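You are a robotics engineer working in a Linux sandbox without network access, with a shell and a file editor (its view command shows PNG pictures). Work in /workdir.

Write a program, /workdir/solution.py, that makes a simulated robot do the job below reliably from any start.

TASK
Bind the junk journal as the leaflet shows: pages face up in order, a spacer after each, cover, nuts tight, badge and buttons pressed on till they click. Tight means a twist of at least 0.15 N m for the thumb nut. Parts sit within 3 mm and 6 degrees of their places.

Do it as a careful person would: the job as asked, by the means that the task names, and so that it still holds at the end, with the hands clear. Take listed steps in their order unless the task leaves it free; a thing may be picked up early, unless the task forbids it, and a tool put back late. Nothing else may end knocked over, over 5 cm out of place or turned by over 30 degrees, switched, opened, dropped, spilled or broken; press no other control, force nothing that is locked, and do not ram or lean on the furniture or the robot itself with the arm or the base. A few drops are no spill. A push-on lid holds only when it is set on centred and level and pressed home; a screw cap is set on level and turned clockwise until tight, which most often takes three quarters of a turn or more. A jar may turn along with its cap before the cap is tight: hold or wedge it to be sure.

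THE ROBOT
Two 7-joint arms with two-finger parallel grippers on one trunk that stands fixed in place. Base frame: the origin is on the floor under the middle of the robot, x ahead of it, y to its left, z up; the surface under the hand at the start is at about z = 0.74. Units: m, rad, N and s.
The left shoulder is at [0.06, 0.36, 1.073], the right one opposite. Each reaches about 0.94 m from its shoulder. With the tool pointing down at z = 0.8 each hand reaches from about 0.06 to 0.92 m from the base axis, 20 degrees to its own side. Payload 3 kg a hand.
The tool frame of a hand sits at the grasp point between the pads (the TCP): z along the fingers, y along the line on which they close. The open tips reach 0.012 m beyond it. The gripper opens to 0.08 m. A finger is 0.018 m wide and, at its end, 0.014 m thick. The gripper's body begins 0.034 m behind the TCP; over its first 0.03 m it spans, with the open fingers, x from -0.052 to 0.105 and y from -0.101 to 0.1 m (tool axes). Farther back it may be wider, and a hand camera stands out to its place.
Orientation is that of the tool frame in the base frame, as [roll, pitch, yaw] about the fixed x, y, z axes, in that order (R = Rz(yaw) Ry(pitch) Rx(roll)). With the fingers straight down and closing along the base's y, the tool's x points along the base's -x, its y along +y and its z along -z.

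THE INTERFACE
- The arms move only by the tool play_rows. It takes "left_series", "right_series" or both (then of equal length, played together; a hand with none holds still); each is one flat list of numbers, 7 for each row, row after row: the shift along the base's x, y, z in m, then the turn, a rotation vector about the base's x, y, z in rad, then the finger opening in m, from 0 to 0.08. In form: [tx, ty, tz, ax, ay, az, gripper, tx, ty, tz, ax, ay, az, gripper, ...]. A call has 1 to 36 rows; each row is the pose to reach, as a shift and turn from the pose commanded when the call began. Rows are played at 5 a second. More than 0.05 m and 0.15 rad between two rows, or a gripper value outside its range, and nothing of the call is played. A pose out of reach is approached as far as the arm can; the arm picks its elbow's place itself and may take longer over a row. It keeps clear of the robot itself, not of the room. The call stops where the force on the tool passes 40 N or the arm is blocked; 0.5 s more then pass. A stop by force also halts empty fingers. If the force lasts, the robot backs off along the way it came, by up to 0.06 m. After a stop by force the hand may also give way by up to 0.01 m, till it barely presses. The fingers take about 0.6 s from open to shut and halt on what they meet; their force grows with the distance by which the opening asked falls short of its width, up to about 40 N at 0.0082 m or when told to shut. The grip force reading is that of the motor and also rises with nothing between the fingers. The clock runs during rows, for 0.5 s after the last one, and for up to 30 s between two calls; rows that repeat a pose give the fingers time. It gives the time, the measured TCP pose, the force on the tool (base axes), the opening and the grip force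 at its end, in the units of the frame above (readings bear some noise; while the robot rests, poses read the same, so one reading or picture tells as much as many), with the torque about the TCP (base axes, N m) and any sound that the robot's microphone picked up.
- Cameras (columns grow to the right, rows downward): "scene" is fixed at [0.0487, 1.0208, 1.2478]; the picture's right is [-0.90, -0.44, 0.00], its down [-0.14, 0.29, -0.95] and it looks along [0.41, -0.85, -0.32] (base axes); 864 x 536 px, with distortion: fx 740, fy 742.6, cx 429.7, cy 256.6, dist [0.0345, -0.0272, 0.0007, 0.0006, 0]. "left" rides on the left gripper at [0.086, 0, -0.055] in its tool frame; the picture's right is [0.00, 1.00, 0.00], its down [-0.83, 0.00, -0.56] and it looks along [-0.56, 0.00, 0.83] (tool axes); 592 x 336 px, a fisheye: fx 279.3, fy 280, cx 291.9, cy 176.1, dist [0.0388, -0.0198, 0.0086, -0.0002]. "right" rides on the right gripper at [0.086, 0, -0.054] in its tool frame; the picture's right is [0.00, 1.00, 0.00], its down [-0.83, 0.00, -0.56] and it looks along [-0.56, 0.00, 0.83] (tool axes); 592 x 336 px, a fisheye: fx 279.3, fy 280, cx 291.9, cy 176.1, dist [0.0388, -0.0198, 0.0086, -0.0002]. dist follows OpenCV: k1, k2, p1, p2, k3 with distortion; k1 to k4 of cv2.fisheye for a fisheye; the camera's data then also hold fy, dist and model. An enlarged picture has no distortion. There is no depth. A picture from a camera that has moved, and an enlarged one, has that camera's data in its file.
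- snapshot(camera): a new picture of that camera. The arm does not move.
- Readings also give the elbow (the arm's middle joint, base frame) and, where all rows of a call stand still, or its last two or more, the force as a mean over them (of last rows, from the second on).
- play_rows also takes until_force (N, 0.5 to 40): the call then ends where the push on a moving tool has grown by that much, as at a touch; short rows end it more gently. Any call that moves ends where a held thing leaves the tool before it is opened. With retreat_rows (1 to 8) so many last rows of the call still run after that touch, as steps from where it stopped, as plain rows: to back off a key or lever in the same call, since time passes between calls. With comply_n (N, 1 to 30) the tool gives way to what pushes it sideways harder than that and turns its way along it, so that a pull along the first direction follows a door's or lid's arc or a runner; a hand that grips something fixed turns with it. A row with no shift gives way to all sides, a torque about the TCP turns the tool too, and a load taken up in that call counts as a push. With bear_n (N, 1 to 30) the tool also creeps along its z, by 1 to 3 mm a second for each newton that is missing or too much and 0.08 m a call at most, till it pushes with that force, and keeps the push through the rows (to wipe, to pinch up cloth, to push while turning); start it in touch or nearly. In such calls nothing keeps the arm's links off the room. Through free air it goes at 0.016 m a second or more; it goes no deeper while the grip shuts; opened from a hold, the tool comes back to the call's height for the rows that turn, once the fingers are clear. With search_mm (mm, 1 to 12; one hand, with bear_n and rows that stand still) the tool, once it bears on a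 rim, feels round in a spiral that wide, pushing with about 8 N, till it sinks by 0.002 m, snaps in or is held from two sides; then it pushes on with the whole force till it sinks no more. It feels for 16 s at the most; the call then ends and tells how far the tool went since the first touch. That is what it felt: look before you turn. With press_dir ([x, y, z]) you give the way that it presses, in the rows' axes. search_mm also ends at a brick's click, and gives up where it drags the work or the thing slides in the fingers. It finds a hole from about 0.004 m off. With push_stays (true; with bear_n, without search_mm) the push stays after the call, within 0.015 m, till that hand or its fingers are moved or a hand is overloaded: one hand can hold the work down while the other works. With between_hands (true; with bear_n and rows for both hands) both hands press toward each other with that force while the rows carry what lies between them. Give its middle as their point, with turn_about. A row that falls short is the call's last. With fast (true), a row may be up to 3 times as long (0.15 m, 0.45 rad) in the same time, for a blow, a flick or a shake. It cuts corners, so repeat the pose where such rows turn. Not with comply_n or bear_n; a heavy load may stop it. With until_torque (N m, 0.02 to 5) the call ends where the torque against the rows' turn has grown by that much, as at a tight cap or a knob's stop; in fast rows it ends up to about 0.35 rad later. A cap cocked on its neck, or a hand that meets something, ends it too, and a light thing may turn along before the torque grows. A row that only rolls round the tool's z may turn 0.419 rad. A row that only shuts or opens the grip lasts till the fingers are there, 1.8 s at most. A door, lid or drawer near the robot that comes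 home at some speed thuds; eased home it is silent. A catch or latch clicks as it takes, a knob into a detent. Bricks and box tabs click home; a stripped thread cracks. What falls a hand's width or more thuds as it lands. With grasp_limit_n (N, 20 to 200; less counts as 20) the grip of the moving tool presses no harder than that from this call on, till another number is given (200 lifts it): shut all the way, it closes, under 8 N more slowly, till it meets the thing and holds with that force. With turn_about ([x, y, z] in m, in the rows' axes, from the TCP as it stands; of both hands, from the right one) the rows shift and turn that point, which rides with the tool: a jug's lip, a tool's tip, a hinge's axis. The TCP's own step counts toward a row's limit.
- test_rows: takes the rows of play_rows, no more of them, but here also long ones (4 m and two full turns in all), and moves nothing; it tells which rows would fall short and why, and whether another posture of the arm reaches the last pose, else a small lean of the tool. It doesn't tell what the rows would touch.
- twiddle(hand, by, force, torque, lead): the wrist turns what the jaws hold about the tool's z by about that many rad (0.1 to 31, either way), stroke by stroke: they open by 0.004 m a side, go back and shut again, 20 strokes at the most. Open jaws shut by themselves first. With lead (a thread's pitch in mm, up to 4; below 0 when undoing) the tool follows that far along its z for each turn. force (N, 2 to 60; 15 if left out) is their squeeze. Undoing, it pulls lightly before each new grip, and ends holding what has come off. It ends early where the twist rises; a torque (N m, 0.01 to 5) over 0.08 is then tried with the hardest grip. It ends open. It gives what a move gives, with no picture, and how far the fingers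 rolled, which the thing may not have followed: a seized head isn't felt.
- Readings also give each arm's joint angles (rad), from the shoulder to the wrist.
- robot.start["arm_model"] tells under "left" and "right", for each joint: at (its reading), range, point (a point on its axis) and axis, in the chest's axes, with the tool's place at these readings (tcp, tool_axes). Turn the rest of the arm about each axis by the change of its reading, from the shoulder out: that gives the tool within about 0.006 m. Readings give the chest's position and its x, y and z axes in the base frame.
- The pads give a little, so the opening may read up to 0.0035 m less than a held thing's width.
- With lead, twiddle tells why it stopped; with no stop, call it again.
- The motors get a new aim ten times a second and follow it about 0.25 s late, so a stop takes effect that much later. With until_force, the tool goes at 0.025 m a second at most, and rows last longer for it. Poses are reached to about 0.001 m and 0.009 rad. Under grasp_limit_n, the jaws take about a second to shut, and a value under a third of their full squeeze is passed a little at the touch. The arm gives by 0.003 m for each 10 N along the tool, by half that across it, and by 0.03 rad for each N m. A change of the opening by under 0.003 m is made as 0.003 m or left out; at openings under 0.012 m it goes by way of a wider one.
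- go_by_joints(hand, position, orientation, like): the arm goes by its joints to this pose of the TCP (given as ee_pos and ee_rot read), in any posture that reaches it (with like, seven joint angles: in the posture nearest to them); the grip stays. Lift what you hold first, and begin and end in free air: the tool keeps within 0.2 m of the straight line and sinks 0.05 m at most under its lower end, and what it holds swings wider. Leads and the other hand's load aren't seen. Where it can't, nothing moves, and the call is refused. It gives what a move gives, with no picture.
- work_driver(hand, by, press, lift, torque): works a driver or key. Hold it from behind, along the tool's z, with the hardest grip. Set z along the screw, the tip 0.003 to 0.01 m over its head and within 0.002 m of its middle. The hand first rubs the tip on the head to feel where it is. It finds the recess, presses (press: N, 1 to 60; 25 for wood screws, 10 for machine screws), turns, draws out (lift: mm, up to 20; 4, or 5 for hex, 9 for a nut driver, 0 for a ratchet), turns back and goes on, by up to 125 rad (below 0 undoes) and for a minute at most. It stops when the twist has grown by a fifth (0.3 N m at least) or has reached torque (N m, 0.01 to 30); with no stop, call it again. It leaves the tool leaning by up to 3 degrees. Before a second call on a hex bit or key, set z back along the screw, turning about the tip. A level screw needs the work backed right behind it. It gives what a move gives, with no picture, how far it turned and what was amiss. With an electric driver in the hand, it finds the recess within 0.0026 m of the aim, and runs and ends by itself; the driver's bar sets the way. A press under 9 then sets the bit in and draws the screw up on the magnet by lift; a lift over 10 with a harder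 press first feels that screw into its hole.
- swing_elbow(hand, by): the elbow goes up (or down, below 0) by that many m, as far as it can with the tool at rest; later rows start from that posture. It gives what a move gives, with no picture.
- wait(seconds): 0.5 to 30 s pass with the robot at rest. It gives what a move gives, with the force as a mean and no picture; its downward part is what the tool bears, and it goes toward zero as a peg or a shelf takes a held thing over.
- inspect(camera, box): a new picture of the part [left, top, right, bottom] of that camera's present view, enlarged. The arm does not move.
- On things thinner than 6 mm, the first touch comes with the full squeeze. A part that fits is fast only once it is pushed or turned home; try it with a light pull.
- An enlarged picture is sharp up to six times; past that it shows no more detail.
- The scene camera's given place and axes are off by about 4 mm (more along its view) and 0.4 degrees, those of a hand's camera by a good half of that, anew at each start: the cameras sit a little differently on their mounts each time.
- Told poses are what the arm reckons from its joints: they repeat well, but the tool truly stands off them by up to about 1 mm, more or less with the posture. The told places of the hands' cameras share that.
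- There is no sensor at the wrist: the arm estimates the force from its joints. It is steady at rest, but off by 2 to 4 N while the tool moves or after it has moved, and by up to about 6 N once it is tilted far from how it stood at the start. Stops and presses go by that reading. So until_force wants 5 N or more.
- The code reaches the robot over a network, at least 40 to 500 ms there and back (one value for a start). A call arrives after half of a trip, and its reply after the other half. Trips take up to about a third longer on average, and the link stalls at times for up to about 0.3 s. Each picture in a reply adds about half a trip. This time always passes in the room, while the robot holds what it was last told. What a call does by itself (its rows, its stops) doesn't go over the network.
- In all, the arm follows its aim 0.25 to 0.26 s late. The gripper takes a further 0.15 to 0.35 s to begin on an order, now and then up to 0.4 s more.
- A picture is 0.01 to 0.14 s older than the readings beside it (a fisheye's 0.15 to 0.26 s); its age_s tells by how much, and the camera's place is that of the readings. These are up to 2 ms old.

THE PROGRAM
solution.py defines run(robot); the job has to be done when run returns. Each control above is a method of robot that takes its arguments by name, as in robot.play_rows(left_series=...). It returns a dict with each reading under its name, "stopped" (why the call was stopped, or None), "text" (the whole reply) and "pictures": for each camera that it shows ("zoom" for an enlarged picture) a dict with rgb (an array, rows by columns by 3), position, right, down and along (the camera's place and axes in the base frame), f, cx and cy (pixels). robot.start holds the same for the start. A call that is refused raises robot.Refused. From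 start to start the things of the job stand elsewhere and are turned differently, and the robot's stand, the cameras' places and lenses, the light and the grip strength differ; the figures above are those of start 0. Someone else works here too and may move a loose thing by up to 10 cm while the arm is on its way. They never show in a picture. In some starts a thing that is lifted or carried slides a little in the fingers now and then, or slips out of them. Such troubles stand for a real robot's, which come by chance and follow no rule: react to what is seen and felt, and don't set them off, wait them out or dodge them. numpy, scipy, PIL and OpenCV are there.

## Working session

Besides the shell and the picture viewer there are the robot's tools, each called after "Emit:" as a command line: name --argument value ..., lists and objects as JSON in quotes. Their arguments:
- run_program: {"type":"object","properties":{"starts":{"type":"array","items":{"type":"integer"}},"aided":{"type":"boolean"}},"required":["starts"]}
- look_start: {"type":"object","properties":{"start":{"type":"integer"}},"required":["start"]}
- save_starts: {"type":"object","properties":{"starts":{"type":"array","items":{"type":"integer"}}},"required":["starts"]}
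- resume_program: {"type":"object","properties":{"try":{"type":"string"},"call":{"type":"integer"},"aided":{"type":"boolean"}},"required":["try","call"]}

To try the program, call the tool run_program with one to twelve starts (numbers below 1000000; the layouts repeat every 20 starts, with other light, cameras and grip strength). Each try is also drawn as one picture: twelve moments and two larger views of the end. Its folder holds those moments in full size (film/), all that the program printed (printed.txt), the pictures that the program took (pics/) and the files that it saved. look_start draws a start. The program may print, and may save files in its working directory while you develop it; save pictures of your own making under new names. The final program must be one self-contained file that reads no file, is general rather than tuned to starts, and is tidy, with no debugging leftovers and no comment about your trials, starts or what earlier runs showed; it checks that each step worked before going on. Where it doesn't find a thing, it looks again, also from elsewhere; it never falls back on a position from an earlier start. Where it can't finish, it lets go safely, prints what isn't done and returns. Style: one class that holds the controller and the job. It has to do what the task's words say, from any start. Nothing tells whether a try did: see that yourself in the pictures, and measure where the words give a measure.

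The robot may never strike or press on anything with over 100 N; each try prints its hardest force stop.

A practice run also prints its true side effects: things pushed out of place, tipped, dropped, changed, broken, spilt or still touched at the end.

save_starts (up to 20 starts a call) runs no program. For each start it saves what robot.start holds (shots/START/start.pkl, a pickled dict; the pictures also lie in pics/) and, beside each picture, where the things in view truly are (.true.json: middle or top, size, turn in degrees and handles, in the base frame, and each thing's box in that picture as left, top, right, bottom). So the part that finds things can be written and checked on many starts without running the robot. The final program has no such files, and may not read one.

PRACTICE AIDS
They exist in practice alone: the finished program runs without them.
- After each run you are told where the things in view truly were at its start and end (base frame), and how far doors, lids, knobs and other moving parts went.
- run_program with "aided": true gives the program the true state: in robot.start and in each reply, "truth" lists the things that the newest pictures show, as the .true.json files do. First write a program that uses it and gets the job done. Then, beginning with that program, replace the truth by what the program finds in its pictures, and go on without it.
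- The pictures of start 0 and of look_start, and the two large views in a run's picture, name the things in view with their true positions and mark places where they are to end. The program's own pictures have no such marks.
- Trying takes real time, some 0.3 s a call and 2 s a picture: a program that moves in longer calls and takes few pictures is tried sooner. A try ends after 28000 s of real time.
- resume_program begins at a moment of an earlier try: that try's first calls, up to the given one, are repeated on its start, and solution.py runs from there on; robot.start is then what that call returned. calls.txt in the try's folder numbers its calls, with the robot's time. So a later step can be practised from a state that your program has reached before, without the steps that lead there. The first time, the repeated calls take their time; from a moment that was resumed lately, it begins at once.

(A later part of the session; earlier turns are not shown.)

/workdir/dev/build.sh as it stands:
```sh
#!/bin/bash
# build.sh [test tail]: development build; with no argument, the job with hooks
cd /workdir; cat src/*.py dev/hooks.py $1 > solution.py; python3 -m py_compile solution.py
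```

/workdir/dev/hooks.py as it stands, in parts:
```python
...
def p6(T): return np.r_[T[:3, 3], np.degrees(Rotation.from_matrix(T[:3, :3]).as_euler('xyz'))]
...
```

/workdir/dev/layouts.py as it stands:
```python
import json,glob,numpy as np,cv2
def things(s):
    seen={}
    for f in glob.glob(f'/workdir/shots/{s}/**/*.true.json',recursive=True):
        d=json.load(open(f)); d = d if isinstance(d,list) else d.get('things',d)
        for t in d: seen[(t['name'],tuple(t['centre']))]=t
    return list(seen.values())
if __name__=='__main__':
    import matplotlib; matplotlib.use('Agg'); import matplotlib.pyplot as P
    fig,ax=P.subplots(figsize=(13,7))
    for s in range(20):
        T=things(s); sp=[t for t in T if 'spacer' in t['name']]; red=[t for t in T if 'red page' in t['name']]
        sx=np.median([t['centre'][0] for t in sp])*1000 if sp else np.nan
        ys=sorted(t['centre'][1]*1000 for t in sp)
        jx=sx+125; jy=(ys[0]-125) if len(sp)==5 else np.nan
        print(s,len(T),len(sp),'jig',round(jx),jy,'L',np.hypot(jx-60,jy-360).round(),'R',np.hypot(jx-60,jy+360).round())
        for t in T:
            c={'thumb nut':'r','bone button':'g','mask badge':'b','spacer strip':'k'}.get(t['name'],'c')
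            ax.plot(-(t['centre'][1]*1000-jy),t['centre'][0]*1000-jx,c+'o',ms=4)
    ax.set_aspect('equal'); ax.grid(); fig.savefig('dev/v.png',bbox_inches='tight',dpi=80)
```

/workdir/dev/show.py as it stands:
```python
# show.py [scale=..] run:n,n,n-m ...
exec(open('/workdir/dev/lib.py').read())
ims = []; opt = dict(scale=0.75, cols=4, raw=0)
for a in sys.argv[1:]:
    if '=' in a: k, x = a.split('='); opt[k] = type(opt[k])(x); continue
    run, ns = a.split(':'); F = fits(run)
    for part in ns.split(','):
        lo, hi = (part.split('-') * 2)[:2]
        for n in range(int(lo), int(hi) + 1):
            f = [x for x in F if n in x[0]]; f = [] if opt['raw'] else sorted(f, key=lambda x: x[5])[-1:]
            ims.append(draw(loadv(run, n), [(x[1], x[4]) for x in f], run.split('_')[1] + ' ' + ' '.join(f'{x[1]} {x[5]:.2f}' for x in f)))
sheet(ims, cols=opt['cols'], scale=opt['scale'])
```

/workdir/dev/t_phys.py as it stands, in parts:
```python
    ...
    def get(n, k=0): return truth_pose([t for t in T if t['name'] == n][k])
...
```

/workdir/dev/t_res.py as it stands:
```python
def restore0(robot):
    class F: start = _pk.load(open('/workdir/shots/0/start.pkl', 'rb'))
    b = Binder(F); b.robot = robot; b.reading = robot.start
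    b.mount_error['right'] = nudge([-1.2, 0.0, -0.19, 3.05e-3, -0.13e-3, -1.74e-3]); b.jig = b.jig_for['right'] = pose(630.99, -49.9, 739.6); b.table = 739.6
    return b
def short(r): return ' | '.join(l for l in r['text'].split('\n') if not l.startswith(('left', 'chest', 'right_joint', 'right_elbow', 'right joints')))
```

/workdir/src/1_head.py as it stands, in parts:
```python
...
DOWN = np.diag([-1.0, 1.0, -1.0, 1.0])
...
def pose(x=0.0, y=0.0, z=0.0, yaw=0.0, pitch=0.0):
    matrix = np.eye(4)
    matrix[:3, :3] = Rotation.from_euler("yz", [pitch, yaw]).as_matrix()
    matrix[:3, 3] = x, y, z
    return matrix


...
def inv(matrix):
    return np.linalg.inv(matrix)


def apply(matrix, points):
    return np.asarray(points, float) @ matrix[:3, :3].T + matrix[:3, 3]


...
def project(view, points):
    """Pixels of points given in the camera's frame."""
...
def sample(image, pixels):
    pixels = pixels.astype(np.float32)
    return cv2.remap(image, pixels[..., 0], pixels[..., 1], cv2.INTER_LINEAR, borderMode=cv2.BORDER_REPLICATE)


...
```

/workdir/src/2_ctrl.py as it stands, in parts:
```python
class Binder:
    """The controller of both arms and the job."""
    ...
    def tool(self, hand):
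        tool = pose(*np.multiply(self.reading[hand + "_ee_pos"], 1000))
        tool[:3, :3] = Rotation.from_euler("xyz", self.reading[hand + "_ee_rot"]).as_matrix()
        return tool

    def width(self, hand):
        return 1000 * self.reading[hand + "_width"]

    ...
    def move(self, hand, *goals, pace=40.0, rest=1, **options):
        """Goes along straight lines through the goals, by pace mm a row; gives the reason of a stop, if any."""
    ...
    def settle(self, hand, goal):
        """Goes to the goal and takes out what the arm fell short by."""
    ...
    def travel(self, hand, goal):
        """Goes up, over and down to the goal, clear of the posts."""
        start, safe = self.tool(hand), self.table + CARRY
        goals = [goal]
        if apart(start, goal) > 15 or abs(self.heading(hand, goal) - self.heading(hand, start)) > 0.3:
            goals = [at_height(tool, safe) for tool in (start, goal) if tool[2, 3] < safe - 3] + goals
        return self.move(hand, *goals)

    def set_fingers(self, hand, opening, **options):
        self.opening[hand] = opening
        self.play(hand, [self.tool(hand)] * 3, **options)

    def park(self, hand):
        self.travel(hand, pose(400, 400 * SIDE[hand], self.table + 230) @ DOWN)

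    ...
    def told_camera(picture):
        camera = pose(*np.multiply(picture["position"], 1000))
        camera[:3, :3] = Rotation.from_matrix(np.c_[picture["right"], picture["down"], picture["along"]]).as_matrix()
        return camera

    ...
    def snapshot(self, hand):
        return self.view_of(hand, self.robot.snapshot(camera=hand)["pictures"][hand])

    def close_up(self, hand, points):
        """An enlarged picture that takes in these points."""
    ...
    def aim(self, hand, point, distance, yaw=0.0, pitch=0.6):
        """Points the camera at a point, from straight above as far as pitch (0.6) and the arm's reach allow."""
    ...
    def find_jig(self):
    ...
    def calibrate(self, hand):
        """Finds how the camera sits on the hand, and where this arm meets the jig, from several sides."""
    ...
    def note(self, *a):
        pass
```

View /workdir/dev/v.png

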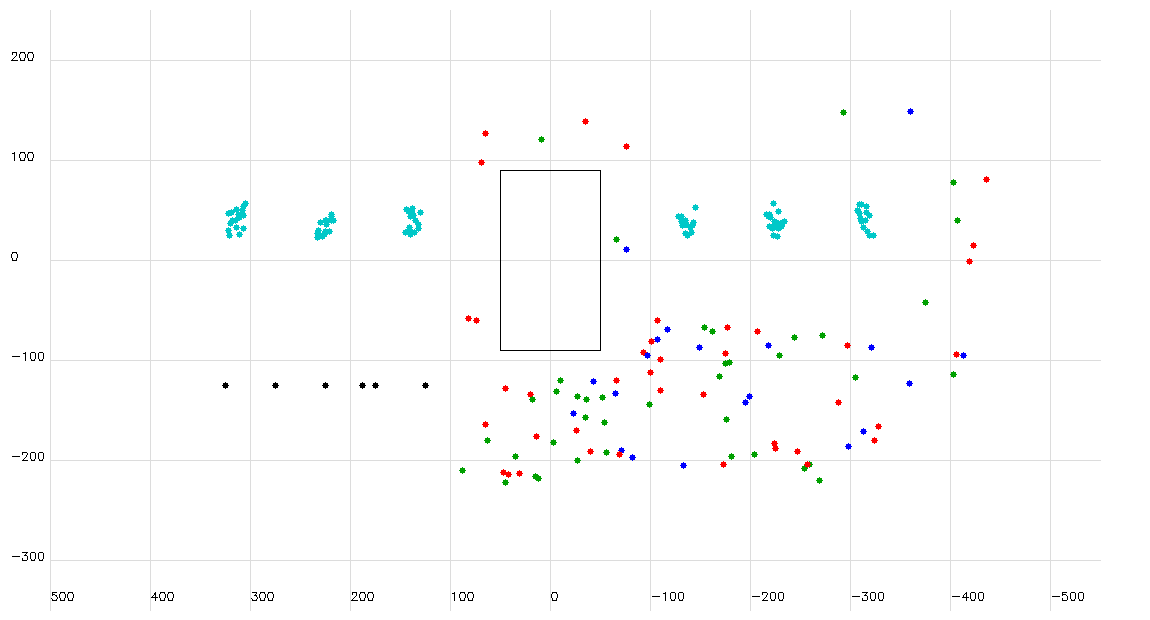

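```bash
cd /workdir; python3 - <<'E'
import sys; sys.path.insert(0,'dev')
from layouts import *
for s in range(20):
    T=things(s); sp=[t for t in T if 'spacer' in t['name']]
    jx=np.median([t['centre'][0] for t in sp])*1000+125
    jy=np.median(np.array(sorted(t['centre'][1]*1000 for t in sp))-np.arange(125,326,50))
    o=[(t['name'].split()[1],round(t['centre'][0]*1000-jx),round(t['centre'][1]*1000-jy)) for t in T if t['name'] in('thumb nut','bone button','mask badge')]
    o=[a for a in o if a[1]>90 or (a[1]>-100 and abs(a[2])<110)]
    if o: print(s,(round(jx),round(jy)),o)
E
ls shots/2/pics | head; cat dev/mont.py
```

```text
0 (630, -50) [('nut', -60, 74)]
1 (630, -100) [('nut', 114, -76)]
3 (530, -150) [('nut', 98, 69), ('badge', 11, -76)]
7 (530, -150) [('nut', -81, -101)]
8 (580, -200) [('nut', -92, -93)]
9 (530, -50) [('badge', -95, -97), ('button', 148, -293)]
10 (530, -200) [('button', 21, -66)]
12 (530, -100) [('button', 121, 9)]
14 (530, -200) [('nut', -60, -107), ('badge', 149, -360)]
15 (530, -100) [('nut', 139, -35), ('badge', -79, -107)]
17 (630, -150) [('nut', -58, 82)]
19 (630, -150) [('nut', 127, 65)]
000_left.json
000_left.png
000_left.true.json
000_right.json
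000_right.png
000_right.true.json
000_scene.json
000_scene.png
000_scene.true.json
import sys, numpy as np
from PIL import Image, ImageDraw
# usage: mont.py out cols [scale] files...   (prefix r: rotates by 180)
out, cols = sys.argv[1], int(sys.argv[2]); fs = sys.argv[3:]
sc = 1.0
try: sc = float(fs[0]); fs = fs[1:]
except ValueError: pass
ims = []
for f in fs:
    im = Image.open(f[2:] if f.startswith('r:') else f).convert('RGB')
    if f.startswith('r:'): im = im.rotate(180)
    im = im.resize((int(im.width * sc), int(im.height * sc)), Image.LANCZOS)
    ImageDraw.Draw(im).text((3, 3), f.split('/')[-1][:-4], fill=(0, 255, 255))
    ims.append(im)
W = max(i.width for i in ims); rows = [ims[i:i + cols] for i in range(0, len(ims), cols)]
H = [max(i.height for i in r) for r in rows]
M = Image.new('RGB', (W * cols, sum(H)))
for k, r in enumerate(rows):
    for j, im in enumerate(r): M.paste(im, (j * W, sum(H[:k])))
M.save(out)
```

```bash
cd /workdir; cat > dev/t_grip.py <<'E'
def run(robot):
    b = Binder(robot); b.park('right')
    sc = robot.start['pictures']['scene']; eye = np.array(sc['position']) * 1000
    at = np.array([480, 250, 1130.]); d = at - eye; yaw0 = np.arctan2(d[1], d[0]) + np.pi / 2
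    for k, yaw in enumerate((yaw0, yaw0 - np.pi / 2)):
        b.move('left', pose(*at, yaw) @ DOWN, rest=3); b.set_fingers('left', 30)
        cam = b.told_camera(sc); v = dict(camera=cam, fx=sc['f'], fy=sc['f'], cx=sc['cx'], cy=sc['cy'], dist=None)
        u = project(v, apply(inv(cam), at + [0, 0, 70]))
        z = robot.inspect(camera='scene', box=[int(u[0] - 125), max(0, int(u[1] - 100)), int(u[0] + 125), int(u[1] + 100)])['pictures']['zoom']
        v = dict(camera=b.told_camera(z), fx=z['f'], fy=z['f'], cx=z['cx'], cy=z['cy'], dist=None, image=z['rgb'])
        T = b.tool('left'); g = np.mgrid[170:-20:-0.3, -130:130:0.3]
        P = np.stack([g[1], 0 * g[1], -g[0]] if k == 0 else [0 * g[1], g[1], -g[0]], -1)
        im = np.ascontiguousarray(sample(z['rgb'], project(v, apply(inv(v['camera']) @ T, P))))
        for h in range(-20, 171, 20): cv2.line(im, (0, int((170 - h) / .3)), (900, int((170 - h) / .3)), (0, 255, 255), 1); cv2.putText(im, str(h), (0, int((170 - h) / .3)), 0, .4, (0, 255, 255))
        for x in range(-120, 121, 20): cv2.line(im, (int((x + 130) / .3), 0), (int((x + 130) / .3), 900), (0, 255, 255), 1); cv2.putText(im, str(x), (int((x + 130) / .3), 12), 0, .4, (0, 255, 255))
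        cv2.imwrite('grip%d.png' % k, im[..., ::-1])
E
dev/build.sh dev/t_grip.py
```

```text
(no output)
```

Emit:
run_program --starts '[0]'

```text
start 0: the program ran to its end; ended at 12 s after 7 calls; force stops 0; side effects: none; picture: runs/010_start0/film.png
truly, at the start (base frame, m): blue page middle [0.67, 0.175, 0.758], turned -90.0 degrees; spacer strip middle [0.505, 0.275, 0.757], turned -90.0 degrees; red page middle [0.67, -0.185, 0.758], turned -90.0 degrees; spacer strip middle [0.505, 0.225, 0.757], turned -90.0 degrees; yellow page middle [0.656, 0.09, 0.758], turned -94.0 degrees; spacer strip middle [0.505, 0.175, 0.757], turned -90.0 degrees; green page middle [0.655, 0.271, 0.758], turned -92.0 degrees; spacer strip middle [0.505, 0.125, 0.757], turned -90.0 degrees; purple page middle [0.68, -0.357, 0.758], turned -86.0 degrees; spacer strip middle [0.505, 0.075, 0.757], turned -90.0 degrees; front cover middle [0.676, -0.269, 0.758], turned -83.0 degrees; thumb nut middle [0.57, 0.024, 0.746], turned -37.0 degrees; thumb nut middle [0.51, -0.116, 0.746], turned -78.0 degrees; mask badge middle [0.535, -0.463, 0.744], turned -122.0 degrees; bone button middle [0.553, -0.294, 0.744], turned -8.0 degrees; bone button middle [0.434, -0.231, 0.744], turned -112.0 degrees
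truly, at the end (base frame, m): blue page middle [0.67, 0.175, 0.758], turned -90.0 degrees; spacer strip middle [0.505, 0.275, 0.757], turned -90.0 degrees; red page middle [0.67, -0.185, 0.758], turned -90.0 degrees; spacer strip middle [0.505, 0.225, 0.757], turned -90.0 degrees; yellow page middle [0.656, 0.09, 0.758], turned -94.0 degrees; spacer strip middle [0.505, 0.175, 0.757], turned -90.0 degrees; green page middle [0.655, 0.271, 0.758], turned -92.0 degrees; spacer strip middle [0.505, 0.125, 0.757], turned -90.0 degrees; purple page middle [0.68, -0.357, 0.758], turned -86.0 degrees; spacer strip middle [0.505, 0.075, 0.757], turned -90.0 degrees; front cover middle [0.676, -0.269, 0.758], turned -83.0 degrees; thumb nut middle [0.57, 0.024, 0.746], turned -37.0 degrees; thumb nut middle [0.51, -0.116, 0.746], turned -78.0 degrees; mask badge middle [0.535, -0.463, 0.744], turned -122.0 degrees; bone button middle [0.553, -0.294, 0.744], turned -8.0 degrees; bone button middle [0.434, -0.231, 0.744], turned -112.0 degrees
```

```bash
cd /workdir; python3 dev/mont.py dev/v.png 2 0.85 runs/010_start0/grip0.png runs/010_start0/grip1.png
```

```text
(no output)
```

View /workdir/dev/v.png

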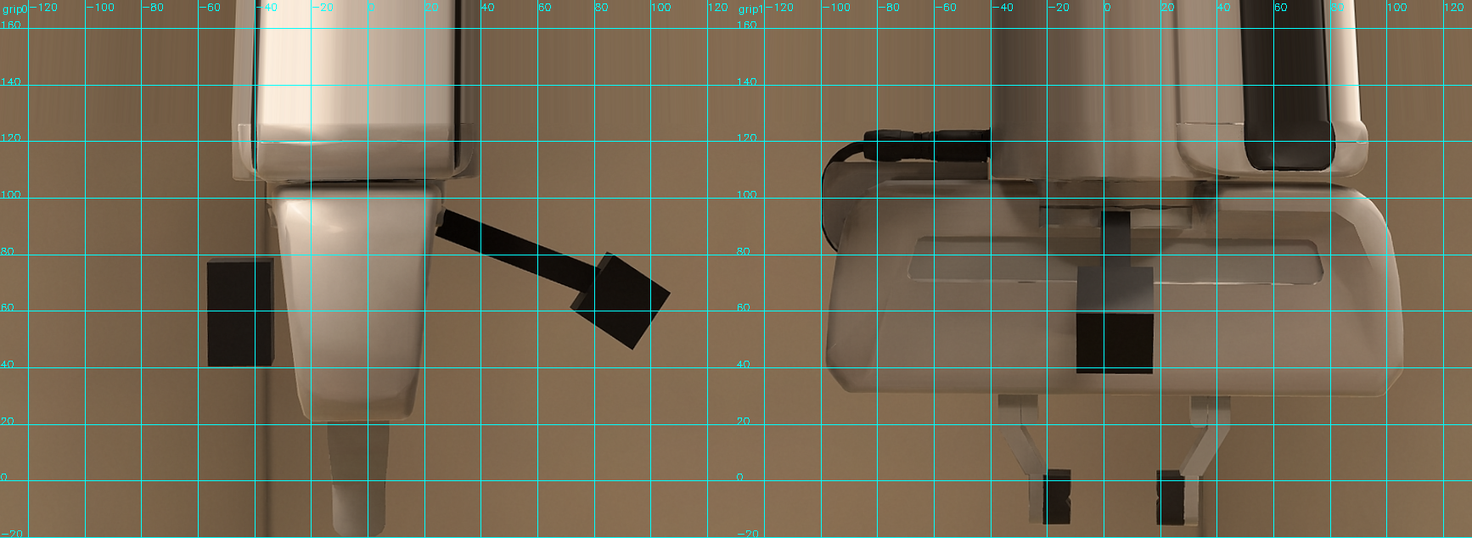

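```bash
cd /workdir; cat > dev/t_survey.py <<'E'
def run(robot):
    b = Binder(robot); T = []
    def look(hand, dx, dy):
        p = apply(b.jig, [dx, dy, 0]); b.aim(hand, p, 380); b.move(hand, b.tool(hand), rest=0)
        b.close_up(hand, p + np.array([[-190, -190, 0], [190, 190, 0]])); T.extend(b.reading.get('truth', []))
    b.find_jig()
    b.calibrate('right')
    for dx, dy in ((70, -20), (-130, -30), (-130, -310), (70, -290)): look('right', dx, dy)
    b.park('right')
    b.calibrate('left')
    for dx, dy in ((70, 240), (-110, 240)): look('left', dx, dy)
    _pk.dump(T, open('truth.pkl', 'wb'))
E
dev/build.sh dev/t_survey.py
```

```text
(no output)
```

Emit:
run_program --starts '[32,35,39,21,29,30]' --aided true

```text
start 32: the program ran to its end; ended at 72 s after 43 calls; force stops 0; side effects: none; picture: runs/011_start32/film.png
truly, at the start (base frame, m): blue page middle [0.557, 0.133, 0.758], turned -92.0 degrees; spacer strip middle [0.405, 0.225, 0.757], turned -90.0 degrees; red page middle [0.574, -0.231, 0.758], turned -87.0 degrees; spacer strip middle [0.405, 0.175, 0.757], turned -90.0 degrees; yellow page middle [0.581, 0.044, 0.758], turned -87.0 degrees; spacer strip middle [0.405, 0.125, 0.757], turned -90.0 degrees; green page middle [0.57, 0.215, 0.758], turned -90.0 degrees; spacer strip middle [0.405, 0.075, 0.757], turned -90.0 degrees; purple page middle [0.57, -0.415, 0.758], turned -90.0 degrees; spacer strip middle [0.405, 0.025, 0.757], turned -90.0 degrees; front cover middle [0.562, -0.328, 0.758], turned -81.0 degrees; thumb nut middle [0.347, -0.324, 0.746], turned -1.0 degrees; thumb nut middle [0.396, -0.08, 0.746], turned -117.0 degrees; mask badge middle [0.325, -0.233, 0.744], turned -174.0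 degrees; bone button middle [0.651, -0.091, 0.744], turned -14.0 degrees; bone button middle [0.371, -0.276, 0.744], turned 173.0 degrees
truly, at the end (base frame, m): blue page middle [0.557, 0.133, 0.758], turned -92.0 degrees; spacer strip middle [0.405, 0.225, 0.757], turned -90.0 degrees; red page middle [0.574, -0.231, 0.758], turned -87.0 degrees; spacer strip middle [0.405, 0.175, 0.757], turned -90.0 degrees; yellow page middle [0.581, 0.044, 0.758], turned -87.0 degrees; spacer strip middle [0.405, 0.125, 0.757], turned -90.0 degrees; green page middle [0.57, 0.215, 0.758], turned -90.0 degrees; spacer strip middle [0.405, 0.075, 0.757], turned -90.0 degrees; purple page middle [0.57, -0.415, 0.758], turned -90.0 degrees; spacer strip middle [0.405, 0.025, 0.757], turned -90.0 degrees; front cover middle [0.562, -0.328, 0.758], turned -81.0 degrees; thumb nut middle [0.347, -0.324, 0.746], turned -1.0 degrees; thumb nut middle [0.396, -0.08, 0.746], turned -117.0 degrees; mask badge middle [0.325, -0.233, 0.744], turned -174.0 degrees; bone button middle [0.651, -0.091, 0.744], turned -14.0 degrees; bone button middle [0.371, -0.276, 0.744], turned 173.0 degrees

start 35: the program ran to its end; ended at 58 s after 43 calls; force stops 0; side effects: none; picture: runs/011_start35/film.png
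truly, at the start (base frame, m): blue page middle [0.566, 0.124, 0.758], turned -96.0 degrees; spacer strip middle [0.405, 0.225, 0.757], turned -90.0 degrees; red page middle [0.565, -0.232, 0.758], turned -89.0 degrees; spacer strip middle [0.405, 0.175, 0.757], turned -90.0 degrees; yellow page middle [0.57, 0.035, 0.758], turned -90.0 degrees; spacer strip middle [0.405, 0.125, 0.757], turned -90.0 degrees; green page middle [0.556, 0.211, 0.758], turned -91.0 degrees; spacer strip middle [0.405, 0.075, 0.757], turned -90.0 degrees; purple page middle [0.572, -0.41, 0.758], turned -82.0 degrees; spacer strip middle [0.405, 0.025, 0.757], turned -90.0 degrees; front cover middle [0.576, -0.316, 0.758], turned -88.0 degrees; thumb nut middle [0.316, -0.058, 0.746], turned 127.0 degrees; thumb nut middle [0.669, -0.135, 0.746], turned 60.0 degrees; mask badge middle [0.451, -0.207, 0.744], turned 177.0 degrees; bone button middle [0.41, -0.11, 0.744], turned 30.0 degrees; bone button middle [0.33, -0.127, 0.744], turned 126.0 degrees
truly, at the end (base frame, m): blue page middle [0.566, 0.124, 0.758], turned -96.0 degrees; spacer strip middle [0.405, 0.225, 0.757], turned -90.0 degrees; red page middle [0.565, -0.232, 0.758], turned -89.0 degrees; spacer strip middle [0.405, 0.175, 0.757], turned -90.0 degrees; yellow page middle [0.57, 0.035, 0.758], turned -90.0 degrees; spacer strip middle [0.405, 0.125, 0.757], turned -90.0 degrees; green page middle [0.556, 0.211, 0.758], turned -91.0 degrees; spacer strip middle [0.405, 0.075, 0.757], turned -90.0 degrees; purple page middle [0.572, -0.41, 0.758], turned -82.0 degrees; spacer strip middle [0.405, 0.025, 0.757], turned -90.0 degrees; front cover middle [0.576, -0.316, 0.758], turned -88.0 degrees; thumb nut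 middle [0.316, -0.058, 0.746], turned 127.0 degrees; thumb nut middle [0.669, -0.135, 0.746], turned 60.0 degrees; mask badge middle [0.451, -0.207, 0.744], turned 177.0 degrees; bone button middle [0.41, -0.11, 0.744], turned 30.0 degrees; bone button middle [0.33, -0.127, 0.744], turned 126.0 degrees

start 39: the program ran to its end; ended at 61 s after 43 calls; force stops 0; side effects: none; picture: runs/011_start39/film.png
truly, at the start (base frame, m): blue page middle [0.668, 0.08, 0.758], turned -80.0 degrees; spacer strip middle [0.505, 0.175, 0.757], turned -90.0 degrees; red page middle [0.67, -0.283, 0.758], turned -84.0 degrees; spacer strip middle [0.505, 0.125, 0.757], turned -90.0 degrees; yellow page middle [0.675, -0.013, 0.758], turned -88.0 degrees; spacer strip middle [0.505, 0.075, 0.757], turned -90.0 degrees; green page middle [0.67, 0.168, 0.758], turned -92.0 degrees; spacer strip middle [0.505, 0.025, 0.757], turned -90.0 degrees; purple page middle [0.675, -0.469, 0.758], turned -86.0 degrees; spacer strip middle [0.505, -0.025, 0.757], turned -90.0 degrees; front cover middle [0.687, -0.373, 0.758], turned -83.0 degrees; thumb nut middle [0.757, -0.085, 0.746], turned 160.0 degrees; thumb nut middle [0.454, -0.136, 0.746], turned -122.0 degrees; mask badge middle [0.494, -0.349, 0.744], turned 77.0 degrees; bone button middle [0.45, -0.087, 0.744], turned 128.0 degrees; bone button middle [0.563, -0.304, 0.744], turned -144.0 degrees
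truly, at the end (base frame, m): blue page middle [0.668, 0.08, 0.758], turned -80.0 degrees; spacer strip middle [0.505, 0.175, 0.757], turned -90.0 degrees; red page middle [0.67, -0.283, 0.758], turned -84.0 degrees; spacer strip middle [0.505, 0.125, 0.757], turned -90.0 degrees; yellow page middle [0.675, -0.013, 0.758], turned -88.0 degrees; spacer strip middle [0.505, 0.075, 0.757], turned -90.0 degrees; green page middle [0.67, 0.168, 0.758], turned -92.0 degrees; spacer strip middle [0.505, 0.025, 0.757], turned -90.0 degrees; purple page middle [0.675, -0.469, 0.758], turned -86.0 degrees; spacer strip middle [0.505, -0.025, 0.757], turned -90.0 degrees; front cover middle [0.687, -0.373, 0.758], turned -83.0 degrees; thumb nut middle [0.757, -0.085, 0.746], turned 160.0 degrees; thumb nut middle [0.454, -0.136, 0.746], turned -122.0 degrees; mask badge middle [0.494, -0.349, 0.744], turned 77.0 degrees; bone button middle [0.45, -0.087, 0.744], turned 128.0 degrees; bone button middle [0.563, -0.304, 0.744], turned -144.0 degrees

start 21: the program ran to its end; ended at 74 s after 43 calls; force stops 0; side effects: none; picture: runs/011_start21/film.png
truly, at the start (base frame, m): blue page middle [0.67, 0.125, 0.758], turned -90.0 degrees; spacer strip middle [0.505, 0.225, 0.757], turned -90.0 degrees; red page middle [0.668, -0.243, 0.758], turned -94.0 degrees; spacer strip middle [0.505, 0.175, 0.757], turned -90.0 degrees; yellow page middle [0.682, 0.038, 0.758], turned -100.0 degrees; spacer strip middle [0.505, 0.125, 0.757], turned -90.0 degrees; green page middle [0.677, 0.222, 0.758], turned -89.0 degrees; spacer strip middle [0.505, 0.075, 0.757], turned -90.0 degrees; purple page middle [0.686, -0.409, 0.758], turned -95.0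 degrees; spacer strip middle [0.505, 0.025, 0.757], turned -90.0 degrees; front cover middle [0.666, -0.324, 0.758], turned -88.0 degrees; thumb nut middle [0.744, -0.176, 0.746], turned -113.0 degrees; thumb nut middle [0.426, -0.273, 0.746], turned 172.0 degrees; mask badge middle [0.497, -0.165, 0.744], turned -62.0 degrees; bone button middle [0.414, -0.085, 0.744], turned -6.0 degrees; bone button middle [0.438, -0.156, 0.744], turned -138.0 degrees
truly, at the end (base frame, m): blue page middle [0.67, 0.125, 0.758], turned -90.0 degrees; spacer strip middle [0.505, 0.225, 0.757], turned -90.0 degrees; red page middle [0.668, -0.243, 0.758], turned -94.0 degrees; spacer strip middle [0.505, 0.175, 0.757], turned -90.0 degrees; yellow page middle [0.682, 0.038, 0.758], turned -100.0 degrees; spacer strip middle [0.505, 0.125, 0.757], turned -90.0 degrees; green page middle [0.677, 0.222, 0.758], turned -89.0 degrees; spacer strip middle [0.505, 0.075, 0.757], turned -90.0 degrees; purple page middle [0.686, -0.409, 0.758], turned -95.0 degrees; spacer strip middle [0.505, 0.025, 0.757], turned -90.0 degrees; front cover middle [0.666, -0.324, 0.758], turned -88.0 degrees; thumb nut middle [0.744, -0.176, 0.746], turned -113.0 degrees; thumb nut middle [0.426, -0.273, 0.746], turned 172.0 degrees; mask badge middle [0.497, -0.165, 0.744], turned -62.0 degrees; bone button middle [0.414, -0.085, 0.744], turned -6.0 degrees; bone button middle [0.438, -0.156, 0.744], turned -138.0 degrees

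start 29: the program ran to its end; ended at 61 s after 43 calls; force stops 0; side effects: none; picture: runs/011_start29/film.png
truly, at the start (base frame, m): blue page middle [0.57, 0.175, 0.758], turned -90.0 degrees; spacer strip middle [0.405, 0.275, 0.757], turned -90.0 degrees; red page middle [0.563, -0.19, 0.758], turned -89.0 degrees; spacer strip middle [0.405, 0.225, 0.757], turned -90.0 degrees; yellow page middle [0.561, 0.09, 0.758], turned -96.0 degrees; spacer strip middle [0.405, 0.175, 0.757], turned -90.0 degrees; green page middle [0.584, 0.256, 0.758], turned -87.0 degrees; spacer strip middle [0.405, 0.125, 0.757], turned -90.0 degrees; purple page middle [0.569, -0.361, 0.758], turned -89.0 degrees; spacer strip middle [0.405, 0.075, 0.757], turned -90.0 degrees; front cover middle [0.563, -0.274, 0.758], turned -80.0 degrees; thumb nut middle [0.339, -0.09, 0.746], turned -35.0 degrees; thumb nut middle [0.402, -0.005, 0.746], turned -125.0 degrees; mask badge middle [0.435, -0.147, 0.744], turned -178.0 degrees; bone button middle [0.336, -0.254, 0.744], turned 146.0 degrees; bone button middle [0.678, -0.343, 0.744], turned 178.0 degrees
truly, at the end (base frame, m): blue page middle [0.57, 0.175, 0.758], turned -90.0 degrees; spacer strip middle [0.405, 0.275, 0.757], turned -90.0 degrees; red page middle [0.563, -0.19, 0.758], turned -89.0 degrees; spacer strip middle [0.405, 0.225, 0.757], turned -90.0 degrees; yellow page middle [0.561, 0.09, 0.758], turned -96.0 degrees; spacer strip middle [0.405, 0.175, 0.757], turned -90.0 degrees; green page middle [0.584, 0.256, 0.758], turned -87.0 degrees; spacer strip middle [0.405, 0.125, 0.757], turned -90.0 degrees; purple page middle [0.569, -0.361, 0.758], turned -89.0 degrees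; spacer strip middle [0.405, 0.075, 0.757], turned -90.0 degrees; front cover middle [0.563, -0.274, 0.758], turned -80.0 degrees; thumb nut middle [0.339, -0.09, 0.746], turned -35.0 degrees; thumb nut middle [0.402, -0.005, 0.746], turned -125.0 degrees; mask badge middle [0.435, -0.147, 0.744], turned -178.0 degrees; bone button middle [0.336, -0.254, 0.744], turned 146.0 degrees; bone button middle [0.678, -0.343, 0.744], turned 178.0 degrees

start 30: the program ran to its end; ended at 71 s after 43 calls; force stops 0; side effects: none; picture: runs/011_start30/film.png
truly, at the start (base frame, m): blue page middle [0.56, 0.032, 0.758], turned -89.0 degrees; spacer strip middle [0.405, 0.125, 0.757], turned -90.0 degrees; red page middle [0.557, -0.335, 0.758], turned -91.0 degrees; spacer strip middle [0.405, 0.075, 0.757], turned -90.0 degrees; yellow page middle [0.558, -0.055, 0.758], turned -88.0 degrees; spacer strip middle [0.405, 0.025, 0.757], turned -90.0 degrees; green page middle [0.573, 0.111, 0.758], turned -91.0 degrees; spacer strip middle [0.405, -0.025, 0.757], turned -90.0 degrees; purple page middle [0.57, -0.515, 0.758], turned -90.0 degrees; spacer strip middle [0.405, -0.075, 0.757], turned -90.0 degrees; front cover middle [0.579, -0.428, 0.758], turned -100.0 degrees; thumb nut middle [0.445, -0.497, 0.746], turned 158.0 degrees; thumb nut middle [0.36, -0.226, 0.746], turned 143.0 degrees; mask badge middle [0.443, -0.349, 0.744], turned -46.0 degrees; bone button middle [0.551, -0.266, 0.744], turned 101.0 degrees; bone button middle [0.416, -0.603, 0.744], turned 93.0 degrees
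truly, at the end (base frame, m): blue page middle [0.56, 0.032, 0.758], turned -89.0 degrees; spacer strip middle [0.405, 0.125, 0.757], turned -90.0 degrees; red page middle [0.557, -0.335, 0.758], turned -91.0 degrees; spacer strip middle [0.405, 0.075, 0.757], turned -90.0 degrees; yellow page middle [0.558, -0.055, 0.758], turned -88.0 degrees; spacer strip middle [0.405, 0.025, 0.757], turned -90.0 degrees; green page middle [0.573, 0.111, 0.758], turned -91.0 degrees; spacer strip middle [0.405, -0.025, 0.757], turned -90.0 degrees; purple page middle [0.57, -0.515, 0.758], turned -90.0 degrees; spacer strip middle [0.405, -0.075, 0.757], turned -90.0 degrees; front cover middle [0.579, -0.428, 0.758], turned -100.0 degrees; thumb nut middle [0.445, -0.497, 0.746], turned 158.0 degrees; thumb nut middle [0.36, -0.226, 0.746], turned 143.0 degrees; mask badge middle [0.443, -0.349, 0.744], turned -46.0 degrees; bone button middle [0.551, -0.266, 0.744], turned 101.0 degrees; bone button middle [0.416, -0.603, 0.744], turned 93.0 degrees
```

```bash
cd /workdir; python3 dev/show.py raw=1 scale=0.62 cols=4 011_start32:7,8,10,16 011_start35:7,9,10,17 011_start39:7,8,10,16
```

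```text
(no output)
```

View /workdir/dev/v.png

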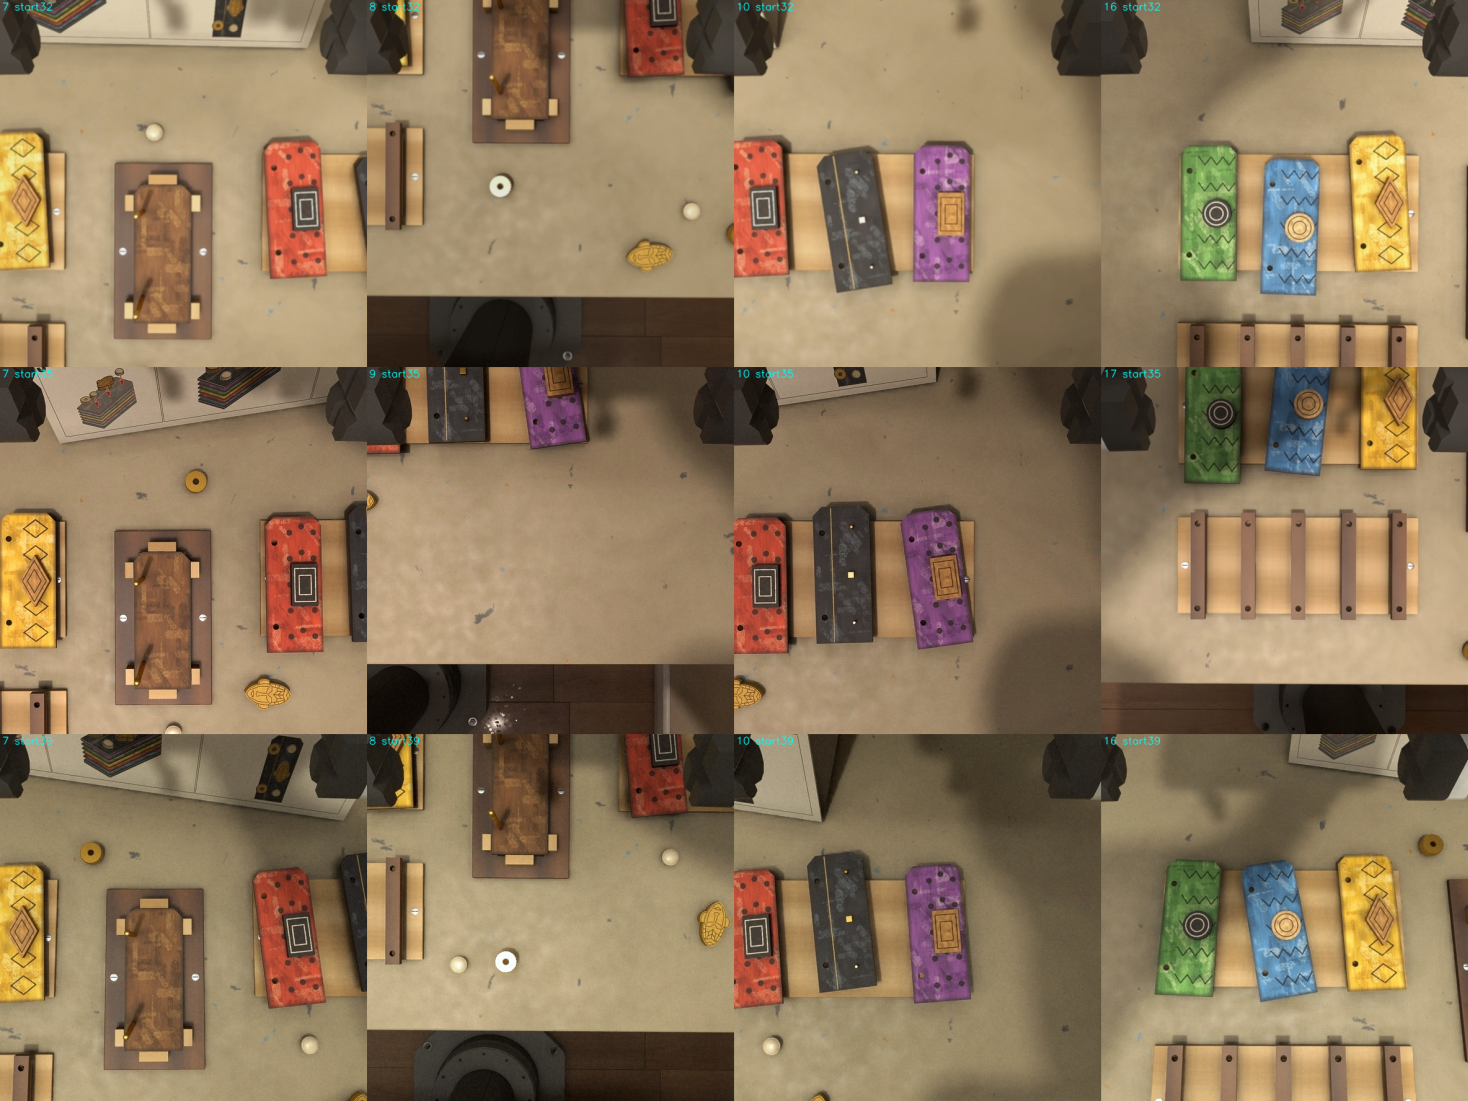

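```bash
cd /workdir; tail -1 runs/009_start0/calls.txt; cat dev/t_res.py > dev/t_x.py; cat >> dev/t_x.py <<'E'
def run(robot):
    b = restore0(robot); hand = 'right'; jig = b.jig
    b.opening[hand] = b.width(hand); b.set_fingers(hand, 32)
    b.travel(hand, jig @ pose(-42, 19, 66 + 17 + 20) @ DOWN); b.settle(hand, jig @ pose(-42, 19, 66 + 18.5) @ DOWN)
    for tq in (0.15, 0.22, 0.3, 0.3, 0.4, 0.5, 0.7, 1.0, 1.5):
        b.reading = robot.twiddle(hand=hand, by=3, force=15, torque=tq, lead=0.8); b.opening[hand] = b.width(hand)
        b.note(tq, short(b.reading)[130:])
        b.snapshot(hand); r = robot.snapshot(camera=hand)
        b.note([(t['yaw'], t['foot_top_z']) for t in r['truth'] if 'nut' in t['name'] and t['centre'][0] < 0.6])
E
dev/build.sh dev/t_x.py
```

```text
428 951.8 s play_rows
```

Emit:
resume_program --try "009_start0" --call 428 --aided true

```text
start 0: the program ran to its end; ended at 1181 s after 33 calls; force stops 0; side effects: none; picture: runs/012_start0/film.png
truly, at the start (base frame, m): blue page middle [0.67, 0.175, 0.758], turned -90.0 degrees; spacer strip middle [0.505, 0.275, 0.757], turned -90.0 degrees; red page middle [0.67, -0.185, 0.758], turned -90.0 degrees; spacer strip middle [0.505, 0.225, 0.757], turned -90.0 degrees; yellow page middle [0.656, 0.09, 0.758], turned -94.0 degrees; spacer strip middle [0.505, 0.175, 0.757], turned -90.0 degrees; green page middle [0.655, 0.271, 0.758], turned -92.0 degrees; spacer strip middle [0.505, 0.125, 0.757], turned -90.0 degrees; purple page middle [0.68, -0.357, 0.758], turned -86.0 degrees; spacer strip middle [0.505, 0.075, 0.757], turned -90.0 degrees; front cover middle [0.676, -0.269, 0.758], turned -83.0 degrees; thumb nut middle [0.57, 0.024, 0.746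], turned -37.0 degrees; thumb nut middle [0.51, -0.116, 0.746], turned -78.0 degrees; mask badge middle [0.535, -0.463, 0.744], turned -122.0 degrees; bone button middle [0.553, -0.294, 0.744], turned -8.0 degrees; bone button middle [0.434, -0.231, 0.744], turned -112.0 degrees
truly, at the end (base frame, m): blue page middle [0.631, -0.05, 0.764], turned -90.0 degrees; spacer strip middle [0.63, -0.031, 0.765], turned -90.0 degrees; red page middle [0.631, -0.05, 0.773], turned -90.0 degrees; spacer strip middle [0.63, -0.031, 0.774], turned -90.0 degrees; yellow page middle [0.631, -0.05, 0.781], turned -90.0 degrees; spacer strip middle [0.63, -0.031, 0.782], turned -90.0 degrees; green page middle [0.631, -0.05, 0.789], turned -90.0 degrees; spacer strip middle [0.631, -0.03, 0.791], turned -90.0 degrees; purple page middle [0.631, -0.049, 0.798], turned -90.0 degrees; spacer strip middle [0.631, -0.031, 0.799], turned -90.0 degrees; front cover middle [0.631, -0.05, 0.807], turned -90.0 degrees; thumb nut middle [0.588, -0.031, 0.812], turned 169.0 degrees; thumb nut middle [0.672, -0.031, 0.812], turned -116.0 degrees; mask badge middle [0.631, -0.059, 0.81], turned -90.0 degrees; bone button middle [0.584, -0.061, 0.811], turned 40.0 degrees; bone button middle [0.678, -0.061, 0.811], turned -162.0 degrees
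```

```bash
cd /workdir; cat runs/012_start0/log.txt | cut -c1-330
```

```text
[974] 0.15 ght_mean force: [-0.9, -3.35, 2.28] | right_ft_torque: [0.51, -0.17, -0.07] | right_width: 0.0347 | right_finger_force: 0.0 | fingers rolled: 0.035 | strokes: 2 | stopped: the twist at the wrist rose to the torque asked for
[974] [(-164.0, [0.806, 0.818])]
[1009] 0.22  right_mean force: [-0.28, -1.08, -0.05] | right_ft_torque: [0.3, -0.12, -0.11] | right_width: 0.0347 | right_finger_force: 0.0 | fingers rolled: 3.002 | strokes: 4
[1009] [(-166.0, [0.806, 0.818])]
[1029] 0.3 ight_mean force: [-1.09, -0.32, -0.22] | right_ft_torque: [0.13, -0.03, -0.15] | right_width: 0.0338 | right_finger_force: 0.0 | fingers rolled: 3.002 | strokes: 3
[1029] [(-167.0, [0.806, 0.818])]
[1054] 0.3 right_mean force: [-0.77, -2.72, -0.81] | right_ft_torque: [0.31, -0.06, -0.13] | right_width: 0.0347 | right_finger_force: 0.0 | fingers rolled: 3.002 | strokes: 3
[1054] [(-168.0, [0.806, 0.818])]
[1073] 0.4 right_mean force: [-1.17, -2.02, 2.22] | right_ft_torque: [0.25, -0.16, 0.0] | right_width: 0.0347 | right_finger_force: 0.0 | fingers rolled: 3.002 | strokes: 2
[1073] [(-169.0, [0.806, 0.818])]
[1098] 0.5 ght_mean force: [-1.2, -2.46, 1.04] | right_ft_torque: [0.38, -0.16, -0.06] | right_width: 0.0338 | right_finger_force: 0.1 | fingers rolled: 3.002 | strokes: 3
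[1098] [(-170.0, [0.806, 0.818])]
[1138] 0.7 ight_mean force: [-1.36, -1.73, 2.37] | right_ft_torque: [0.35, -0.18, -0.03] | right_width: 0.0342 | right_finger_force: 0.1 | fingers rolled: 1.431 | strokes: 4 | stopped: it turns too hard, or the strokes slip, at about 0.39 N m
[1138] [(170.0, [0.806, 0.818])]
[1156] 1.0 right_mean force: [-2.16, -2.51, 0.85] | right_ft_torque: [0.35, -0.06, -0.1] | right_width: 0.0347 | right_finger_force: 0.0 | fingers rolled: 3.002 | strokes: 2
[1156] [(170.0, [0.806, 0.818])]
[1180] 1.5 right_mean force: [-1.2, -1.77, 0.36] | right_ft_torque: [0.34, -0.06, -0.05] | right_width: 0.0338 | right_finger_force: 0.0 | fingers rolled: 3.002 | strokes: 3
[1180] [(169.0, [0.806, 0.818])]
```

```bash
cd /workdir; grep -n twiddle runs/008_start0/calls.txt; cat dev/t_res.py > dev/t_x.py; cat >> dev/t_x.py <<'E'
def run(robot):
    b = restore0(robot); hand = 'right'; jig = b.jig
    def tell():
        r = robot.snapshot(camera=hand)
        b.note([(t['yaw'], t['foot_top_z']) for t in r['truth'] if 'nut' in t['name'] and t['centre'][0] > 0.6])
    tell()
    for by, tq in ((25, 0.3), (25, 0.3), (1, 0.3), (1, 0.3), (1, 0.3), (-1.5, 0.5), (3, 0.3), (-1.5, 0.5), (3, 0.25), (-1.5, 0.5), (3, 0.25), (-1.5, 0.5), (3, 0.15), (1, 0.25), (2, 1.0)):
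        b.reading = robot.twiddle(hand=hand, by=by, force=40, torque=tq, lead=0.8 * np.sign(by)); b.opening[hand] = b.width(hand)
        b.note(by, tq, p6(b.tool(hand) @ DOWN), short(b.reading).split('finger_force')[1]); tell()
        if by == 25 and b.reading['stopped']: pass
E
dev/build.sh dev/t_x.py
```

```text
304:304 474.3 s twiddle
306:306 537.6 s twiddle
308:308 614.2 s twiddle
332:332 675.5 s twiddle
334:334 740.7 s twiddle
336:336 809.3 s twiddle
```

Emit:
resume_program --try "008_start0" --call 305 --aided true

```text
start 0: the program ran to its end; ended at 754 s after 31 calls; force stops 0; side effects: tj nut1 is still touched; picture: runs/013_start0/film.png
truly, at the start (base frame, m): blue page middle [0.67, 0.175, 0.758], turned -90.0 degrees; spacer strip middle [0.505, 0.275, 0.757], turned -90.0 degrees; red page middle [0.67, -0.185, 0.758], turned -90.0 degrees; spacer strip middle [0.505, 0.225, 0.757], turned -90.0 degrees; yellow page middle [0.656, 0.09, 0.758], turned -94.0 degrees; spacer strip middle [0.505, 0.175, 0.757], turned -90.0 degrees; green page middle [0.655, 0.271, 0.758], turned -92.0 degrees; spacer strip middle [0.505, 0.125, 0.757], turned -90.0 degrees; purple page middle [0.68, -0.357, 0.758], turned -86.0 degrees; spacer strip middle [0.505, 0.075, 0.757], turned -90.0 degrees; front cover middle [0.676, -0.269, 0.758], turned -83.0 degrees; thumb nut middle [0.57, 0.024, 0.746], turned -37.0 degrees; thumb nut middle [0.51, -0.116, 0.746], turned -78.0 degrees; mask badge middle [0.535, -0.463, 0.744], turned -122.0 degrees; bone button middle [0.553, -0.294, 0.744], turned -8.0 degrees; bone button middle [0.434, -0.231, 0.744], turned -112.0 degrees
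truly, at the end (base frame, m): blue page middle [0.63, -0.05, 0.764], turned -90.0 degrees; spacer strip middle [0.629, -0.031, 0.765], turned -90.0 degrees; red page middle [0.63, -0.05, 0.773], turned -90.0 degrees; spacer strip middle [0.629, -0.031, 0.774], turned -90.0 degrees; yellow page middle [0.629, -0.05, 0.781], turned -90.0 degrees; spacer strip middle [0.629, -0.031, 0.782], turned -90.0 degrees; green page middle [0.63, -0.05, 0.789], turned -90.0 degrees; spacer strip middle [0.629, -0.031, 0.791], turned -90.0 degrees; purple page middle [0.63, -0.049, 0.798], turned -90.0 degrees; spacer strip middle [0.63, -0.031, 0.799], turned -90.0 degrees; front cover middle [0.63, -0.05, 0.807], turned -90.0 degrees; thumb nut middle [0.57, 0.024, 0.746], turned -37.0 degrees; thumb nut middle [0.672, -0.031, 0.812], turned -103.0 degrees; mask badge middle [0.535, -0.463, 0.744], turned -122.0 degrees; bone button middle [0.553, -0.294, 0.744], turned -8.0 degrees; bone button middle [0.434, -0.231, 0.744], turned -112.0 degrees
```

```bash
cd /workdir; cat runs/013_start0/log.txt | cut -c1-230
```

```text
[474] [(-79.0, [0.81, 0.822])]
[540] 25 0.3 [672.6  -31.1  826.9   -0.49  -0.17 -92.17] : 0.1 | fingers rolled: 17.279 | strokes: 7
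[540] [(12.0, [0.808, 0.82])]
[609] 25 0.3 [672.9  -31.5  827.1    0.49   0.69   8.69] : 0.0 | fingers rolled: 14.416 | strokes: 7 | stopped: the twist at the wrist rose to the torque asked for
[609] [(-127.0, [0.806, 0.818])]
[621] 1 0.3 [672.9  -31.2  827.4    0.32   0.57   2.27] : 0.0 | fingers rolled: 0.035 | strokes: 2 | stopped: the twist at the wrist rose to the torque asked for
[621] [(-133.0, [0.806, 0.818])]
[634] 1 0.3 [672.4  -31.   827.5    0.09   0.57  -3.99] : 0.0 | fingers rolled: 0.035 | strokes: 2 | stopped: the twist at the wrist rose to the torque asked for
[634] [(-139.0, [0.806, 0.818])]
[646] 1 0.3 [672.7  -31.2  827.6    0.09   0.57  -8.97] : 0.1 | fingers rolled: 0.017 | strokes: 2 | stopped: the twist at the wrist rose to the torque asked for
[646] [(-143.0, [0.806, 0.818])]
[655] -1.5 0.5 [671.9  -30.7  827.6    0.61  -0.4   76.64] : 0.0 | fingers rolled: -1.501 | strokes: 2
[655] [(-60.0, [0.806, 0.818])]
[674] 3 0.3 [672.1  -31.8  828.     0.44   0.57  25.36] : 0.1 | fingers rolled: 3.002 | strokes: 3
[674] [(-153.0, [0.806, 0.818])]
[683] -1.5 0.5 [672.   -30.8  828.2    0.61  -0.17 111.47] : 0.0 | fingers rolled: -1.501 | strokes: 2
[683] [(-87.0, [0.806, 0.818])]
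[696] 3 0.25 [671.7  -30.6  828.2    0.66  -0.23  82.48] : 0.1 | fingers rolled: 0.209 | strokes: 2 | stopped: the twist at the wrist rose to the torque asked for
[696] [(-113.0, [0.806, 0.818])]
[704] -1.5 0.5 [671.8  -31.3  828.7    0.09  -0.92 168.37] : 0.0 | fingers rolled: -1.501 | strokes: 2
[704] [(-27.0, [0.806, 0.818])]
[719] 3 0.25 [672.5  -31.1  828.7    0.61  -0.17  62.72] : 0.1 | fingers rolled: 1.484 | strokes: 3 | stopped: the twist at the wrist rose to the torque asked for
[719] [(-130.0, [0.806, 0.818])]
[728] -1.5 0.5 [673.   -31.9  829.1   -0.09  -0.63 148.83] : 0.1 | fingers rolled: -1.501 | strokes: 2
[728] [(-49.0, [0.806, 0.818])]
[743] 3 0.15 [673.   -32.   829.2   -0.09  -1.03 134.34] : 0.0 | fingers rolled: 0.768 | strokes: 2 | stopped: the twist at the wrist rose to the torque asked for
[743] [(-91.0, [0.806, 0.818])]
[751] 1 0.25 [672.9  -33.   829.6    0.89  -0.74  76.7 ] : 0.1 | fingers rolled: 0.995 | strokes: 1
[751] [(-104.0, [0.806, 0.818])]
[754] 2 1.0 [673.2  -32.7  830.8    0.89  -0.74  76.7 ] : 30.9 | fingers rolled: 0.0 | strokes: 0 | stopped: the jaws are shut, and hold nothing
[754] [(-103.0, [0.806, 0.818])]
```

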